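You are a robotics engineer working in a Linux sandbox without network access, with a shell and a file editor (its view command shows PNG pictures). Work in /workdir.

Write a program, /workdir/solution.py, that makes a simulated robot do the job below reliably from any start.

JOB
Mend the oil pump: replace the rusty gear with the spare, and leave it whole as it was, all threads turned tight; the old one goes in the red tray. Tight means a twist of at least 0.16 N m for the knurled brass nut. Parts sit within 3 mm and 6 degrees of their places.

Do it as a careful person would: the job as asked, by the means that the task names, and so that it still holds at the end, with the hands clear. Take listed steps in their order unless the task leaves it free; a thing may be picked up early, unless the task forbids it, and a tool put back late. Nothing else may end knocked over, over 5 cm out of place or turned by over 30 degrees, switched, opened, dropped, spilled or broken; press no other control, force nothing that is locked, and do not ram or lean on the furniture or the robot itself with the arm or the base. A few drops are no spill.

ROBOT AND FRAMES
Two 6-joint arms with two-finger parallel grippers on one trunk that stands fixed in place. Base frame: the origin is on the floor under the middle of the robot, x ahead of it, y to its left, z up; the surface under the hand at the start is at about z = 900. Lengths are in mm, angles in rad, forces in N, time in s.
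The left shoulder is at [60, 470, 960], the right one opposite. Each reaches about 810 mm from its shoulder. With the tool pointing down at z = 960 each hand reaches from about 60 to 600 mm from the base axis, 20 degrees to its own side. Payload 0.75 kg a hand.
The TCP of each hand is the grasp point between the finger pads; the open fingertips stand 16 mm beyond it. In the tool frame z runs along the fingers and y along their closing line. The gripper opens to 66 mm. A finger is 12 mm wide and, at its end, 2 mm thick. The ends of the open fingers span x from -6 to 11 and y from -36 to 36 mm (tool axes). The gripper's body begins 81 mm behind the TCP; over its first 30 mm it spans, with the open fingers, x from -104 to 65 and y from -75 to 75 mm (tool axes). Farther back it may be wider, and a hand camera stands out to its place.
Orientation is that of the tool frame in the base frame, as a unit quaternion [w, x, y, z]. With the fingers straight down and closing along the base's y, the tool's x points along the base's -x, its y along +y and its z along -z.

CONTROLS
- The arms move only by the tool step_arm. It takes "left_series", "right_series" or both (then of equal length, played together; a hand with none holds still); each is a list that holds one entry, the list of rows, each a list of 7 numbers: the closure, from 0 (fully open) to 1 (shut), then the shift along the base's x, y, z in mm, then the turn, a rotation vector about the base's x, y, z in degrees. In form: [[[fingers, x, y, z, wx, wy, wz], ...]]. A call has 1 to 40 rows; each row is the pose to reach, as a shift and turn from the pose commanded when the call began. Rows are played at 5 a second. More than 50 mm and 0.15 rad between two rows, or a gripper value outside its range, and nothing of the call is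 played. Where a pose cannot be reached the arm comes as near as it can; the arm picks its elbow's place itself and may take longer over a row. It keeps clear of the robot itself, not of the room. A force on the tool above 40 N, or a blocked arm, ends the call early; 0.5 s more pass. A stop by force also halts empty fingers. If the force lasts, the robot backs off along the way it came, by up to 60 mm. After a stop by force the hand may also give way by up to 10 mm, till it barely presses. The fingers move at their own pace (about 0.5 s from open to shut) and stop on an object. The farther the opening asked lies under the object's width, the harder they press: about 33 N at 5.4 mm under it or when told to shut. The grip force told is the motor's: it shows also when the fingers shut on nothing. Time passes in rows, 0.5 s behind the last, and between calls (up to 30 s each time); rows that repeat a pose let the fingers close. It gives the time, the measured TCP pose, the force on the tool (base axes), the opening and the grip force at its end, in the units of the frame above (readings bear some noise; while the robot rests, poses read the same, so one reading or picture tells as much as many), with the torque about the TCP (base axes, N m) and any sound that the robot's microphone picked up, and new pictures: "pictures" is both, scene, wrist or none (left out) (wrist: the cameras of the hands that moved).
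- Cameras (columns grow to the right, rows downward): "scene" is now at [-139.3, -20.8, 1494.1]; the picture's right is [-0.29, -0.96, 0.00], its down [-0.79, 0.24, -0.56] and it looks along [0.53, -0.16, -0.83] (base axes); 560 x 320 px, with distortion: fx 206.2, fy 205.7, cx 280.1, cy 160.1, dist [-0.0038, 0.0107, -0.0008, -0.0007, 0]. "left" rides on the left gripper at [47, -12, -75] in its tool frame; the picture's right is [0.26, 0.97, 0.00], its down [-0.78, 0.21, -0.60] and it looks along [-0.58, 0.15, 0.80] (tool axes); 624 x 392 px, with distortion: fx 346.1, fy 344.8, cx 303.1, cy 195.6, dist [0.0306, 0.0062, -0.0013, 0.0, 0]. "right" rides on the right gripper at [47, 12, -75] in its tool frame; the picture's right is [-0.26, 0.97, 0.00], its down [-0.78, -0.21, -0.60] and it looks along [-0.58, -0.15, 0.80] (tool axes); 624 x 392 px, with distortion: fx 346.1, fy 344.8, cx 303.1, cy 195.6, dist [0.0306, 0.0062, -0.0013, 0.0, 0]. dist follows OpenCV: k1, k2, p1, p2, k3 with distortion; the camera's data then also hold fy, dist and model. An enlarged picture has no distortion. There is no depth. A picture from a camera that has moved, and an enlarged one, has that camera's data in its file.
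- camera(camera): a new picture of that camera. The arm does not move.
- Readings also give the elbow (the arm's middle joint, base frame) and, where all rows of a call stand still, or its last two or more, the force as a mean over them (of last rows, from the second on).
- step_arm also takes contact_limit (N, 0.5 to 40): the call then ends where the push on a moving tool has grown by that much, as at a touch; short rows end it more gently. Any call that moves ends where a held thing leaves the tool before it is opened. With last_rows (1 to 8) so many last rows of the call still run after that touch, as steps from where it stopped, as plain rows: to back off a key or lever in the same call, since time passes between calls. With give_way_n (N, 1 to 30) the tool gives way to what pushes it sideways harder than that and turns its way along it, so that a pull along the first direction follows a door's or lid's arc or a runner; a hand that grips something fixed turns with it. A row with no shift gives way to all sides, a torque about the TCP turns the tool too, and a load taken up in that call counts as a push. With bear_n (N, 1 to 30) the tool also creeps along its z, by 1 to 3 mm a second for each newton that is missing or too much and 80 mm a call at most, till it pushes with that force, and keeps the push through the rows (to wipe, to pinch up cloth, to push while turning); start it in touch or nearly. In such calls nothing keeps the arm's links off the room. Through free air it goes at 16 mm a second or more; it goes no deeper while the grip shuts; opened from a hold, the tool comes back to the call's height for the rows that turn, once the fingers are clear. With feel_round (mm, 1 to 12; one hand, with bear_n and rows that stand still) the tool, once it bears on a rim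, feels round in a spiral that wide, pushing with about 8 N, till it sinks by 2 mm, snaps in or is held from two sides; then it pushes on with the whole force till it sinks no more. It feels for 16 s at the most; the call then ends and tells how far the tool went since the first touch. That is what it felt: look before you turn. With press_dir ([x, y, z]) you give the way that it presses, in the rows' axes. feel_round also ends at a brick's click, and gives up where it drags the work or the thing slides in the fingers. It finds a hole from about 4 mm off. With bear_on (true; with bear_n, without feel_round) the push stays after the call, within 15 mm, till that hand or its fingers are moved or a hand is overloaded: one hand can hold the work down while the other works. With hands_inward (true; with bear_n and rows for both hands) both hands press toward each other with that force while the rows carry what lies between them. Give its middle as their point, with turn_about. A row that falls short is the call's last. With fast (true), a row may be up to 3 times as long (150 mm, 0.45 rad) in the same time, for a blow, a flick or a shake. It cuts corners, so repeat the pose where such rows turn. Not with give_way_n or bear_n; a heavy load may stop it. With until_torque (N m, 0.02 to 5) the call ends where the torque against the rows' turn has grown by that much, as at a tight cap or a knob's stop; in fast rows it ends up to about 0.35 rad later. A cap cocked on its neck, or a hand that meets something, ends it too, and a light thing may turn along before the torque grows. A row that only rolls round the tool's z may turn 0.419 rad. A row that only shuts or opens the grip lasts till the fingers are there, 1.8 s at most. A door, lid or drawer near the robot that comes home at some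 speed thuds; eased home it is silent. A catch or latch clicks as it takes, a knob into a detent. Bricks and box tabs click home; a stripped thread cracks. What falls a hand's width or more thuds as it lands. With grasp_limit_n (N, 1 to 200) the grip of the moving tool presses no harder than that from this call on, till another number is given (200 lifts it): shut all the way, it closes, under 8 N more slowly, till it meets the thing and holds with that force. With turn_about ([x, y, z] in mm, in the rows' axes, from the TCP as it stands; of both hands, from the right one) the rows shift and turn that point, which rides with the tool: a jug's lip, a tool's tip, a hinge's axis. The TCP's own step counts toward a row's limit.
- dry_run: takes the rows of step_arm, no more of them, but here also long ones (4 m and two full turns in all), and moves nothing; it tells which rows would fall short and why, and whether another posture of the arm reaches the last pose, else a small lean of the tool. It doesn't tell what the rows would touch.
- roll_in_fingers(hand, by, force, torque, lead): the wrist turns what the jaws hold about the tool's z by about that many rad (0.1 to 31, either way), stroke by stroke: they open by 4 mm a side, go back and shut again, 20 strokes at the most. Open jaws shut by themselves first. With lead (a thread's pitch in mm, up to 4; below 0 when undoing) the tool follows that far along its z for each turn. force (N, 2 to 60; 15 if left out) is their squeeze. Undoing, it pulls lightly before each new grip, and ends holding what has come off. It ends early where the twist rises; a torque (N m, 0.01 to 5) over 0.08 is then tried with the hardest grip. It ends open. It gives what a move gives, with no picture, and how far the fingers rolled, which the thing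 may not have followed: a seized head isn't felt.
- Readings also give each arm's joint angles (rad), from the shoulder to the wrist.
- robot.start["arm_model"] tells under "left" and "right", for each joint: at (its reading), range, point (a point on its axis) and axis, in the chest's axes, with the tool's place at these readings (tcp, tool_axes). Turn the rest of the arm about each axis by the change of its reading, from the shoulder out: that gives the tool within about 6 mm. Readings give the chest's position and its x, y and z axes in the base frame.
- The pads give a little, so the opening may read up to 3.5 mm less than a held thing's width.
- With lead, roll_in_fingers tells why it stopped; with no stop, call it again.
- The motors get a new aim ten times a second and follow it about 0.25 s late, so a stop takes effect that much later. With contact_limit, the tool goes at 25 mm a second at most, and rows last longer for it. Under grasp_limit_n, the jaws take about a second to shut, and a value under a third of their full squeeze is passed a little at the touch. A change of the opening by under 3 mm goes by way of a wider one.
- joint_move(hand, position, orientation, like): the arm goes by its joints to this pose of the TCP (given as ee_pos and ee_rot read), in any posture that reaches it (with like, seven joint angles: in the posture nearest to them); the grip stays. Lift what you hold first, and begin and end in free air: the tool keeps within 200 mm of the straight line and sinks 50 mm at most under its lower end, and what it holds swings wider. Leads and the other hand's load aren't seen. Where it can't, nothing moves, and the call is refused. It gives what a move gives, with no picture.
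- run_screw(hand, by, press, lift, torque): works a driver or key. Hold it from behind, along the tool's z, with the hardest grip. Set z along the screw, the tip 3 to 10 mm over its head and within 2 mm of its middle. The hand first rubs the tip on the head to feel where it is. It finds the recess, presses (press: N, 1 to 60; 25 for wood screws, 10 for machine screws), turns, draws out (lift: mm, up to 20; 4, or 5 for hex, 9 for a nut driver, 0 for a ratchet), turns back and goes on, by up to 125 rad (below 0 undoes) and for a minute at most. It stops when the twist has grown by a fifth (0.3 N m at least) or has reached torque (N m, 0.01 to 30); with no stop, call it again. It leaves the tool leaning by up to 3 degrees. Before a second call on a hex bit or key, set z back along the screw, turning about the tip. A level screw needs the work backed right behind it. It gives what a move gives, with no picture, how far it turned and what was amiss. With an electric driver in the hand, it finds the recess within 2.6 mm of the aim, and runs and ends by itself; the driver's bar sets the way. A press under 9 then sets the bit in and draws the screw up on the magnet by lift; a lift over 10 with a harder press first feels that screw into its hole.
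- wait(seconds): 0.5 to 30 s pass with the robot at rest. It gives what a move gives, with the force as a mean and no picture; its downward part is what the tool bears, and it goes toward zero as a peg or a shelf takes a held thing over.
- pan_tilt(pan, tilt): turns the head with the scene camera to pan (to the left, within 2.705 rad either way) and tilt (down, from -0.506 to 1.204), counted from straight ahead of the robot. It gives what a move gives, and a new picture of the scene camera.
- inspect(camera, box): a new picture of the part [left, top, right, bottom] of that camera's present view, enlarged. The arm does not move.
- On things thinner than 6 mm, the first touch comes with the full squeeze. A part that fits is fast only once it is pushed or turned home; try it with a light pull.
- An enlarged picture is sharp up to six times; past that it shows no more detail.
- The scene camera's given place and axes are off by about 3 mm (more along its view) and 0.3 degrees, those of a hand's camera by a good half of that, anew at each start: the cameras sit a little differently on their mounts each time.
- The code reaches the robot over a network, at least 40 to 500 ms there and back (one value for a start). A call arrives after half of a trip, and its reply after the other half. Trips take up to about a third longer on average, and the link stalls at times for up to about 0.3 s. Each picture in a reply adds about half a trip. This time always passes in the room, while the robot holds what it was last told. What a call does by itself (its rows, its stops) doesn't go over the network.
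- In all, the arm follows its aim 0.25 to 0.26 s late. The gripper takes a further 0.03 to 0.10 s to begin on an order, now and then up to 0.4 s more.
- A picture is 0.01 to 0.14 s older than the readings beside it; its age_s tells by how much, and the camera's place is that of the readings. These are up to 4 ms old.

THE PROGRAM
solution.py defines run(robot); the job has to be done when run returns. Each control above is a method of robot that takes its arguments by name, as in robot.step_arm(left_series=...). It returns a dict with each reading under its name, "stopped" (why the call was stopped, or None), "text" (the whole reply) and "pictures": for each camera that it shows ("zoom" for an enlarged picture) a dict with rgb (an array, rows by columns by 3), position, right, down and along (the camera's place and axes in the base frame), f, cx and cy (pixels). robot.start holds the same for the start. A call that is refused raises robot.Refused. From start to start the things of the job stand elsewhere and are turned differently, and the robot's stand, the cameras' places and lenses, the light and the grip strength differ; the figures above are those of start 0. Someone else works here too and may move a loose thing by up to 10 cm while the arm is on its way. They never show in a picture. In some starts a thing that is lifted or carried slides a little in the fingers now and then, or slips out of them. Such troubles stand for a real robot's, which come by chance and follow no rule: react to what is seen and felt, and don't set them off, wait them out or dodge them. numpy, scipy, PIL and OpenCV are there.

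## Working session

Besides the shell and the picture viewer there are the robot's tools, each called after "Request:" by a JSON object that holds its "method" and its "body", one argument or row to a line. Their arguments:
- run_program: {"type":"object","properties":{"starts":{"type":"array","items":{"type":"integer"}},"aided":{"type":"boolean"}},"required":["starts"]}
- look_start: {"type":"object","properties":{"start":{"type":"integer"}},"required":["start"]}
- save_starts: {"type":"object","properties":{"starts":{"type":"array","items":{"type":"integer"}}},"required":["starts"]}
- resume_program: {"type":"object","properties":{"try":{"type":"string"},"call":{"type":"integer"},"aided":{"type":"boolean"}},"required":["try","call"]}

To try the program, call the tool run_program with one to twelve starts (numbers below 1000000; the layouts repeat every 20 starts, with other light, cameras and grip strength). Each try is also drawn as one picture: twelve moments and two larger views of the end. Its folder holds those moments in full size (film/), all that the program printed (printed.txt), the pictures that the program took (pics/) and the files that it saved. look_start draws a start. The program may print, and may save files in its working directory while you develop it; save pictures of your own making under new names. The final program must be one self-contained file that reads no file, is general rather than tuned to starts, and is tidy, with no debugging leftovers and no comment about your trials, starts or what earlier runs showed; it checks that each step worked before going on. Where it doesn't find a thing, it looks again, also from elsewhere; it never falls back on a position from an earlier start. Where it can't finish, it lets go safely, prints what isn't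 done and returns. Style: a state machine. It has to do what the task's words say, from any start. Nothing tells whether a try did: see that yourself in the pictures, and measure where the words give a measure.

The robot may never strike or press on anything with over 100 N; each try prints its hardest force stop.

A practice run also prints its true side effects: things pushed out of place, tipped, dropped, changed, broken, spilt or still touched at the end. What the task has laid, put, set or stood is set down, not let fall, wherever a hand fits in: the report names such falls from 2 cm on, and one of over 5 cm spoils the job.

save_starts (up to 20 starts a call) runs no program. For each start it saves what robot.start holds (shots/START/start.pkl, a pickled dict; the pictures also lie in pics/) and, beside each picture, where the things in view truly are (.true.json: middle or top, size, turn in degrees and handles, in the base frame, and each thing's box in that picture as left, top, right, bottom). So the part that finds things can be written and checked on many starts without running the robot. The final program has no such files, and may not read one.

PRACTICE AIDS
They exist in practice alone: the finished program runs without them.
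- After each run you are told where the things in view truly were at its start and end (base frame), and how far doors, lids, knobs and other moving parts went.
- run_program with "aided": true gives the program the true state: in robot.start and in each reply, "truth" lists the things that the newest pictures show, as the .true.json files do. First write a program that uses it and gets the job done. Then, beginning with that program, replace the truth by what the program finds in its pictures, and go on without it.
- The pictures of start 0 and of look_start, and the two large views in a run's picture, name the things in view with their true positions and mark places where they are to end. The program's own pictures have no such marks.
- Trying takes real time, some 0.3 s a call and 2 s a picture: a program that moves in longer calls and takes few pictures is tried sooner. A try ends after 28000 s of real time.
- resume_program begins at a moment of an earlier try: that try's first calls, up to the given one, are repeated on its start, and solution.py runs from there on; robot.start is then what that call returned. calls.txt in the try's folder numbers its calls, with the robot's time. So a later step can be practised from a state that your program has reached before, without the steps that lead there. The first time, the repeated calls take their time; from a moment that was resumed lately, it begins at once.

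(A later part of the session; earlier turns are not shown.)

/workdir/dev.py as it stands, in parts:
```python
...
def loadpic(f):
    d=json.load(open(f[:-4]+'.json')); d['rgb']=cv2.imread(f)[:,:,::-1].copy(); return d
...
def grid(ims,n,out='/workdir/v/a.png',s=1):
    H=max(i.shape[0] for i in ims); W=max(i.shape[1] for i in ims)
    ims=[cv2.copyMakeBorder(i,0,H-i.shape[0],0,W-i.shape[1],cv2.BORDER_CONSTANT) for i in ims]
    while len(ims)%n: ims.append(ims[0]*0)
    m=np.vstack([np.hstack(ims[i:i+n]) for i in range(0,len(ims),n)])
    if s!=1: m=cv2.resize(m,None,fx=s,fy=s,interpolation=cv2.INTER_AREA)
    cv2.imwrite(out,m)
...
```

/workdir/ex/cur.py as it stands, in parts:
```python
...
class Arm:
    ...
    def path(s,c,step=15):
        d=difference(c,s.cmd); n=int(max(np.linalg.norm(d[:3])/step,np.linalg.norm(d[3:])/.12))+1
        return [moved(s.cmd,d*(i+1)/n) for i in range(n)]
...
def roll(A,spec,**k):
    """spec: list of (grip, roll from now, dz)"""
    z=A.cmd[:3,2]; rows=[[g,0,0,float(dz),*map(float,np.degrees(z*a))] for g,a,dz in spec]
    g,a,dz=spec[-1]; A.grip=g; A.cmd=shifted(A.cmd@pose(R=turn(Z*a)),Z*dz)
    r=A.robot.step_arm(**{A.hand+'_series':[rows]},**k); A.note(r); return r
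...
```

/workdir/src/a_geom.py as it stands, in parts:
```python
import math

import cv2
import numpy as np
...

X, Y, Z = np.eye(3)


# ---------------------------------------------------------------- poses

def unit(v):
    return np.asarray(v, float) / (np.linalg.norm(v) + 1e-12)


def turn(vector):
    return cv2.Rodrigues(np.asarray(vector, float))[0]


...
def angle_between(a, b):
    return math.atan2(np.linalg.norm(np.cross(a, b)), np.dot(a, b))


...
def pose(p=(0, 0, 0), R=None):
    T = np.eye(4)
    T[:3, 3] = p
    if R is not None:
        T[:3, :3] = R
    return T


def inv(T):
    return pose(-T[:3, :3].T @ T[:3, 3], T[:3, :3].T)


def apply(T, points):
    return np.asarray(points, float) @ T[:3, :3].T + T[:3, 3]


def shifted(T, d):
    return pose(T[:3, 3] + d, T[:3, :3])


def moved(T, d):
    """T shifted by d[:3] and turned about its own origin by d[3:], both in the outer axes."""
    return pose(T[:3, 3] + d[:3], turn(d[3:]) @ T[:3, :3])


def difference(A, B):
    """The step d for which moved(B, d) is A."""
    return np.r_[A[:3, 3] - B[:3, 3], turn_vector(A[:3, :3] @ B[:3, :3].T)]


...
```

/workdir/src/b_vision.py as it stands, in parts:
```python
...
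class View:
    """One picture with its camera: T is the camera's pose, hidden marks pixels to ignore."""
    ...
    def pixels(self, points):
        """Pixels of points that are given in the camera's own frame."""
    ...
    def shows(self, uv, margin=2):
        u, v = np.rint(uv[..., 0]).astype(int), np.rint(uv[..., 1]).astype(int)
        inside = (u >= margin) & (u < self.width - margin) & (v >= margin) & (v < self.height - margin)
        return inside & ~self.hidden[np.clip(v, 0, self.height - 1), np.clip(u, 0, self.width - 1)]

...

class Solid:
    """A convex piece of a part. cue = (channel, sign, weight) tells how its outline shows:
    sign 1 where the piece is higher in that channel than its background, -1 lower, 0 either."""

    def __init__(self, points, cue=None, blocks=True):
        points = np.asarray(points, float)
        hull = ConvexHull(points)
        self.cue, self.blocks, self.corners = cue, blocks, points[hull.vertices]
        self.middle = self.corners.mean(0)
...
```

```bash
cd /workdir && python3 - <<'E'
s=open('src/a_geom.py').read()
s=s.replace("import math\n\nimport cv2","import copy\nimport itertools\nimport math\nfrom enum import Enum, auto\n\nimport cv2")
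s=s.replace("X, Y, Z = np.eye(3)\n",'''X, Y, Z = np.eye(3)
DEG = math.pi / 180
BENCH = 900.0            # the bench top; the hand cameras tie each arm's readings to it


class Setback(Exception):
    """A step did not work out. The job goes on from what is found afterwards."""
''')
s=s.rstrip()+'''


def spun(T, angle):
    """T turned about its own z."""
    return T @ pose(R=turn(Z * angle))


def tilt_of(T):
    return angle_between(T[:3, 2], Z)


def flat(v):
    return float(np.linalg.norm(np.asarray(v)[:2]))
'''
open('src/a_geom.py','w').write(s)
E
python3 - <<'E'
s=open('/workdir/src/b_vision.py').read()
head='\n\n'+s[:s.index('class Solid:')].lstrip()
open('/workdir/src/b_vision.py','w').write(head)
E
cat >> src/b_vision.py <<'E'
class Solid:
    """A convex piece of a part. cue = (channel, sign, weight) tells how its outline shows:
    sign 1 where the piece is higher in that channel than its background, -1 lower, 0 either."""

    def __init__(self, points, cue=None):
        points = np.asarray(points, float)
        hull = ConvexHull(points)
        self.cue, self.corners = cue, points[hull.vertices]
        self.middle = self.corners.mean(0)
        self.radius = np.linalg.norm(self.corners - self.middle, axis=1).max()
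        self.planes, face = np.unique(hull.equations.round(5), axis=0, return_inverse=True)
        face = face.ravel()
        edges = np.array([(face[i], face[j], *np.delete(hull.simplices[i], k)) for i, around in enumerate(hull.neighbors)
                          for k, j in enumerate(around) if i < j and face[i] != face[j]])
        self.faces, self.ends = edges[:, :2], points[edges[:, 2:]]

    def at(self, T):
        other = copy.copy(self)
        other.corners, other.middle, other.ends = (apply(T, p) for p in (self.corners, self.middle, self.ends))
        normals = self.planes[:, :3] @ T[:3, :3].T
        other.planes = np.c_[normals, self.planes[:, 3] - normals @ T[:3, 3]]
        return other

    def gap(self, other):
        """The distance to another solid, or somewhat less."""
        coarse = math.dist(self.middle, other.middle) - self.radius - other.radius
        if coarse > 20:
            return coarse
        return max((b.corners @ a.planes[:, :3].T + a.planes[:, 3]).min(0).max() for a, b in ((self, other), (other, self)))

    def outline(self, eye):
        front = self.planes[:, :3] @ eye + self.planes[:, 3] > 0
        return self.ends[front[self.faces[:, 0]] != front[self.faces[:, 1]]]

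    def entry(self, eye, rays, margin=0.0):
        """The part of each ray's length at which it enters the solid; infinite where it does not."""
        start = self.planes[:, :3] @ eye + self.planes[:, 3] + margin
        rate = rays @ self.planes[:, :3].T
        cross = -start / np.where(np.abs(rate) < 1e-9, 1e-9, rate)
        enter = np.where(rate < 0, cross, 0).max(1, initial=0)
        return np.where(enter < np.where(rate >= 0, cross, 1).min(1, initial=1), enter, np.inf)

    def hides(self, eye, points):
        rays = points - eye
        reach = np.clip(rays @ (self.middle - eye) / (rays ** 2).sum(1), 0, 1)
        hidden = np.linalg.norm(eye + rays * reach[:, None] - self.middle, axis=1) < self.radius
        if hidden.any():
            hidden[hidden] = self.entry(eye, rays[hidden], 0.25) < 1
        return hidden


class Line:
    """A crease on a face of a part, seen from the side that `facing` points to; the cue is that of its inside."""

    def __init__(self, points, cue, facing=Z, closed=True, inside=None):
        points = np.asarray(points, float)
        self.ends = np.stack([points, np.roll(points, -1, 0)], 1)[:None if closed else -1]
        self.middle = points.mean(0) if inside is None else np.asarray(inside, float)
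        self.cue, self.facing = cue, np.asarray(facing, float)

    def at(self, T):
        other = copy.copy(self)
        other.ends, other.middle, other.facing = apply(T, self.ends), apply(T, self.middle), T[:3, :3] @ self.facing
        return other

    def outline(self, eye):
        return self.ends if (eye - self.middle) @ self.facing > 0 else self.ends[:0]


def placed(shape, T):
    return [piece.at(T) for piece in shape]


class Edges:
    """Points on the edges of a part that a view should show, in the part's own frame.
    Others are solids, in the outer frame, that may stand in the way."""

    def __init__(self, view, part, T, others=(), spacing=4.0):
        local = inv(view.T) @ T
        eye = inv(local)[:3, 3]
        rows = [np.zeros((0, 12))]
        for piece in part:
            ends = piece.outline(eye) if piece.cue else ()
            if not len(ends):
                continue
            length = np.linalg.norm(np.diff(view.pixels(apply(local, ends)), axis=1)[:, 0], axis=1)
            length = np.minimum(length, 900) + 1e-6
            total = np.cumsum(length)
            marks = np.arange(spacing / 2, total[-1], spacing)
            k = np.searchsorted(total, marks)
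            along = ends[k, 1] - ends[k, 0]
            at = ends[k, 1] - along * ((total[k] - marks) / length[k])[:, None]
            along /= np.linalg.norm(along, axis=1, keepdims=True)
            rows.append(np.c_[at, along, np.tile(np.r_[piece.middle, piece.cue], (len(k), 1))])
        rows = np.vstack(rows)
        seen = apply(local, rows[:, :3])
        rows = rows[(seen[:, 2] > 15) & view.shows(view.pixels(seen), -12)]
        for solid in part:
            if isinstance(solid, Solid):
                rows = rows[~solid.hides(eye, rows[:, :3])]
        for solid in others:
            rows = rows[~solid.hides(view.T[:3, 3], apply(T, rows[:, :3]))]
        self.points, self.along, self.inside = rows[:, :3], rows[:, 3:6], rows[:, 6:9]
        self.channel, self.sign, self.weight = rows[:, 9:].T
        self.view = view

    def image(self, T):
        """Pixels of the samples and their outward normals, for the part at T."""
        local = inv(self.view.T) @ T
        uv, ahead, inside = (self.view.pixels(apply(local, p))
                             for p in (self.points, self.points + 0.3 * self.along, self.inside))
        normal = (ahead - uv)[:, ::-1] * [1, -1]
        normal /= np.linalg.norm(normal, axis=1, keepdims=True) + 1e-9
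        return uv, normal * np.where(((uv - inside) * normal).sum(1) < 0, -1, 1)[:, None]

    def contrast(self, uv, normal, blur):
        s = self.view.slope(uv, normal, self.channel, blur)
        return np.where(self.sign[:, None] == 0, np.abs(s), s * self.sign[:, None]) * self.view.shows(uv)

    def seek(self, T, reach):
        """For each sample: its normal, the pixel of the nearest strong edge along it, a weight, and its most weight."""
        uv, normal = self.image(T)
        step = max(0.5, reach / 10)
        offsets = np.arange(-reach - step, reach + 1.5 * step, step)
        s = self.contrast(uv[:, None] + normal[:, None] * offsets[:, None], normal, 0.7 if reach < 5 else 1.4)
        before, here, after = s[:, :-2], s[:, 1:-1], s[:, 2:]
        peak = (here >= before) & (here > after) & (here > 2) & (before != 0) & (after != 0)
        merit = np.where(peak, np.abs(here) / (np.abs(here) + 40) * np.exp(-(offsets[1:-1] / reach) ** 2), 0)
        i, k = np.arange(len(uv)), merit.argmax(1)
        a, b, c = before[i, k], here[i, k], after[i, k]
        offset = offsets[k + 1] + step * np.clip(0.5 * (a - c) / np.minimum(a - 2 * b + c, -1e-6), -0.5, 0.5)
        weight = np.where(peak[i, k], b * b / (b * b + 150), 0) * self.weight
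        return normal, uv + normal * offset[:, None], weight, self.view.shows(uv) * self.weight

    def jacobian(self, T, normal):
        """Pixels along each normal for a shift and turn of the part (outer axes, about its origin)."""
        arm = self.points @ T[:3, :3].T
        seen = apply(inv(self.view.T), arm + T[:3, 3])
        depth = np.maximum(seen[:, 2:], 1.0)
        g = normal * self.view.f / depth
        g = np.c_[g, -(g * seen[:, :2] / depth).sum(1)] @ self.view.T[:3, :3].T
        return np.c_[g, np.cross(arm, g)]


class Fit:
    """A fitted pose: support is the weight of the edge samples that agree with it, share its part of those in view."""

    def __init__(self, T, support=0.0, share=0.0):
        self.T, self.support, self.share = T, support, share
        self.merit = support * math.sqrt(share)

    def holds(self, support, share):
        return self.support >= support and self.share >= share


def best_of(fits, default=None):
    return max(fits, key=lambda fit: fit.merit, default=Fit(default))


def spread(mm, degrees, about=(0, 0, 0)):
    """The inverse covariance of a pose that is known to about so many mm and degrees (one value, or one an axis),
    where its turns go about a point that lies so far from its origin."""
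    carry = np.eye(6)
    carry[:3, 3:] = np.cross(np.eye(3), about).T
    return carry.T @ np.diag(1 / np.r_[np.ones(3) * mm, np.radians(np.ones(3) * degrees)] ** 2) @ carry


def refine(view, part, T, prior, others=(), reaches=(7, 4, 2.5)):
    """Pulls the pose T of a part onto the edges of a view; prior is the inverse covariance of T."""
    first = T
    for reach in reaches:
        edges = Edges(view, part, T, others)
        if not len(edges.points):
            return Fit(T)
        normal, target, weight, shown = edges.seek(T, reach)
        scale = max(0.5, reach / 4)
        for _ in range(4):
            miss = ((target - edges.image(T)[0]) * normal).sum(1)
            J = edges.jacobian(T, normal)
            w = weight / (1 + (miss / scale) ** 2) / (2.5 * scale) ** 2
            T = moved(T, np.linalg.solve(J.T @ (J * w[:, None]) + prior, J.T @ (miss * w) - prior @ difference(T, first)))
    support = weight @ np.exp(-(miss / 1.3) ** 2)
    return Fit(T, support, support / max(shown.sum(), 1.0))


def candidates(view, part, guesses, pixels, others, keep, on_level):
    """Slides each guessed pose across the picture by up to so many pixels; returns the best matching poses."""
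    step = 2.0 if pixels < 25 else 3.0
    line = np.arange(-math.ceil(pixels / step), math.ceil(pixels / step) + 1) * step
    shifts = np.stack(np.meshgrid(line, line), -1).reshape(-1, 2)
    peaks = []
    for T in guesses:
        e = Edges(view, part, T, others, spacing=6.0)
        if len(e.points) < 5:
            continue
        uv, normal = e.image(T)
        s = e.contrast(uv[:, None] + shifts, normal, 1.8)
        score = (e.weight @ (s / (np.abs(s) + 20))).reshape(len(line), -1).astype(np.float32)
        tops = np.flatnonzero(score >= cv2.dilate(score, np.ones((5, 5), np.uint8)))
        sight = apply(T, np.median(e.points, 0)) - view.T[:3, 3]
        for k in tops[np.argsort(-score.flat[tops])[:2]]:
            shift = view.T[:3, :2] @ (shifts[k] / view.f * (sight @ view.T[:3, 2]))
            if on_level:
                shift -= (sight + shift) * shift[2] / min((sight + shift)[2], -20)
            peaks.append((score.flat[k], shifted(T, shift)))
    return [T for _, T in sorted(peaks, key=lambda peak: -peak[0])[:keep]]


def locate(view, part, guesses, pixels, prior, others=(), keep=4, on_level=False):
    """The best fit of a part that lies within so many pixels of one of the guessed poses (on_level: and at its height)."""
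    fits = [refine(view, part, T, prior, others) for T in candidates(view, part, guesses, pixels, others, keep, on_level)]
    return refine(view, part, best_of(fits, guesses[0]).T, prior, others, (3, 2))


class Map:
    """A view laid out on a level plane in front of the robot. Its tints are redness, yellowness and
    brightness, each counted from that of the bare bench."""

    CELL = 2.5

    def __init__(self, view, z):
        x, y = np.meshgrid(np.arange(120, 800, self.CELL), np.arange(-800, 700, self.CELL), indexing="ij")
        self.points = np.dstack([x, y, np.full(x.shape, z)])
        seen = apply(inv(view.T), self.points)
        uv = view.pixels(seen).astype(np.float32)
        self.shown = view.shows(uv) & (seen[..., 2] > 20)
        rgb = cv2.remap(cv2.GaussianBlur(view.rgb, (0, 0), 0.7), uv[..., 0], uv[..., 1], cv2.INTER_LINEAR).astype(np.float32)
        total = rgb.sum(2) + 30
        self.tints = np.dstack([(rgb[..., 0] - rgb[..., 1]) / total, (rgb[..., 1] - rgb[..., 2]) / total, np.log(total) / 5])
        ahead = self.shown & (np.abs(x - 450) < 170) & (np.abs(y) < 500)
        if ahead.any():
            self.tints -= np.median(self.tints[ahead], 0)

    def blurred(self, values, mm):
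        return cv2.GaussianBlur((values * self.shown).astype(np.float32), (0, 0), mm / self.CELL)

    def blobs(self, tint, radius, near=None):
        """Places of patches with that tint and about that size, the likeliest first."""
        like = np.exp(-((self.tints - tint) ** 2).sum(2) / (2 * 0.06 ** 2))
        score = self.blurred(like, radius / 2) - self.blurred(like, radius * 1.3)
        window = np.ones((2 * int(radius / self.CELL) + 1,) * 2, np.uint8)
        peaks = (score >= cv2.dilate(score, window)) & (score > 0.05)
        points, score = self.points[peaks], score[peaks]
        if near is not None:
            score = score * (0.2 + np.exp(-((points - near)[:, :2] ** 2).sum(1) / 150.0 ** 2))
        return points[np.argsort(-score)]

    def roughness(self):
        """How much outline there is round each cell: little on the bare bench."""
        slope = np.linalg.norm(np.gradient(self.tints, axis=(0, 1)), axis=0).max(2)
        return self.blurred(np.clip(slope - 0.008, 0, 0.02) / 0.02, 12)
E
cat > t3.py <<'E'
from dev import *
TR=pickle.load(open('truth.pkl','rb'))
ims=[]
for run in sorted(glob.glob('runs/01[12]_*')):
    s=int(run.split('start')[1]); t=TR[s]
    for f in ('003_scene','004_zoom'):
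        if not os.path.exists(f'{run}/pics/{f}.png'): continue
        v=View(loadpic(f'{run}/pics/{f}.png')); o=[]
        for name,k in (('oil pump body',PUMP),('spare',SPARE),('red tray',TRAY),('spare part block',BLOCK),('leaflet',LEAFLET)):
            if name not in t: continue
            m=Map(v,BENCH+k.middle[2]); b=m.blobs(k.tint,k.radius); d=np.linalg.norm(b[:,:2]-t[name]['centre'][:2],axis=1); i=d.argmin()
            o.append(f'{name[:8]} #{i}/{len(b)} {(b[i,:2]-t[name]["centre"][:2]).round()}')
        print(run[5:],f[4:],*o,sep=' | ')
        if f=='004_zoom':
            m=Map(v,BENCH); ims.append(np.dstack([np.clip(m.roughness()*400,0,255),np.clip(m.tints[...,2]*800+100,0,255),np.clip(m.tints[...,2]*800+100,0,255)]).astype(np.uint8)[::-1,::-1])
grid(ims,3)
E
python3 t3.py
```

```text
011_start0 | scene | oil pump #0/14 [  1. -10.] | spare #0/85 [ 1. -1.] | red tray #0/2 [ 4. -6.] | spare pa #0/9 [ 6. -2.]
011_start1 | scene | oil pump #0/12 [-6. -2.] | spare #0/89 [-9. -2.] | red tray #0/2 [ 2. -6.] | spare pa #0/9 [ 0. -0.] | leaflet #0/2 [-53.  72.]
011_start11 | scene | oil pump #0/15 [ 7. -0.] | spare #0/84 [2. 4.] | red tray #0/2 [14.  5.] | spare pa #0/10 [14.  6.] | leaflet #0/2 [-50.  89.]
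011_start12 | scene | oil pump #0/16 [ 2. -5.] | spare #0/85 [-1.  2.] | red tray #0/3 [ 6. -3.] | spare pa #0/9 [7. 1.]
011_start13 | scene | oil pump #0/12 [-4. -4.] | spare #0/91 [-3.  2.] | red tray #0/4 [-6. -9.] | spare pa #0/8 [ 2. -0.] | leaflet #0/1 [19.  7.]
011_start14 | scene | oil pump #0/16 [-1. -4.] | spare #0/83 [-2. -0.] | red tray #0/4 [ 0. -6.]
011_start19 | scene | oil pump #0/15 [10. -0.] | spare #35/94 [-13.   2.] | red tray #0/2 [18. -4.] | spare pa #0/10 [14.  6.] | leaflet #0/4 [-63.  99.]
011_start2 | scene | oil pump #0/15 [ 2. -4.] | spare #0/84 [ 2. -2.] | red tray #0/2 [ 5. -8.] | spare pa #0/9 [ 7. -2.] | leaflet #0/2 [-28.  60.]
011_start4 | scene | oil pump #0/17 [ 0. -8.] | spare #0/92 [ 0. -4.] | red tray #0/3 [ 10. -10.] | spare pa #0/12 [8. 0.] | leaflet #0/1 [-4. 17.]
011_start4 | zoom | oil pump #0/10 [  0. -10.] | spare #0/62 [ 0. -4.] | red tray #0/1 [  7. -10.] | spare pa #0/9 [8. 0.] | leaflet #0/1 [-14.   7.]
011_start5 | scene | oil pump #0/14 [ 4. -2.] | spare #0/88 [6. 4.] | red tray #0/3 [10. -2.] | spare pa #0/9 [10.  3.]
011_start5 | zoom | oil pump #0/11 [ 6. -4.] | spare #0/76 [4. 2.] | red tray #0/1 [ 8. -2.] | spare pa #0/8 [8. 3.]
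011_start8 | scene | oil pump #0/18 [ 7. -6.] | spare #0/88 [ 8. -0.] | red tray #0/2 [14.  6.]
011_start9 | scene | oil pump #0/14 [10. -4.] | spare #0/92 [6. 1.] | red tray #0/2 [16. -2.] | spare pa #0/10 [14.  4.] | leaflet #0/3 [-72. 107.]
012_start1 | scene | oil pump #0/12 [-6.  0.] | spare #0/94 [-6. -2.] | red tray #0/2 [ 2. -6.] | spare pa #0/9 [ 0. -0.] | leaflet #0/2 [-53.  72.]
012_start1 | zoom | oil pump #0/9 [-6. -2.] | spare #0/75 [-9. -4.] | red tray #0/1 [-3. -3.] | spare pa #0/6 [ 0. -0.] | leaflet #0/1 [-38.  72.]
012_start12 | scene | oil pump #0/16 [ 2. -5.] | spare #0/85 [-1.  2.] | red tray #0/3 [ 6. -3.] | spare pa #0/9 [7. 1.]
012_start12 | zoom | oil pump #0/11 [ 4. -8.] | spare #0/68 [-1. -0.] | red tray #0/1 [ 0. -3.] | spare pa #0/7 [7. 1.]
012_start19 | scene | oil pump #0/15 [10. -3.] | spare #36/93 [-13.   0.] | red tray #0/2 [18. -4.] | spare pa #0/10 [14.  4.] | leaflet #0/4 [-63.  99.]
012_start19 | zoom | oil pump #0/14 [10. -3.] | spare #45/89 [-13.   0.] | red tray #0/1 [12. -4.] | spare pa #0/8 [12.  4.] | leaflet #0/2 [ 20. -18.]
```

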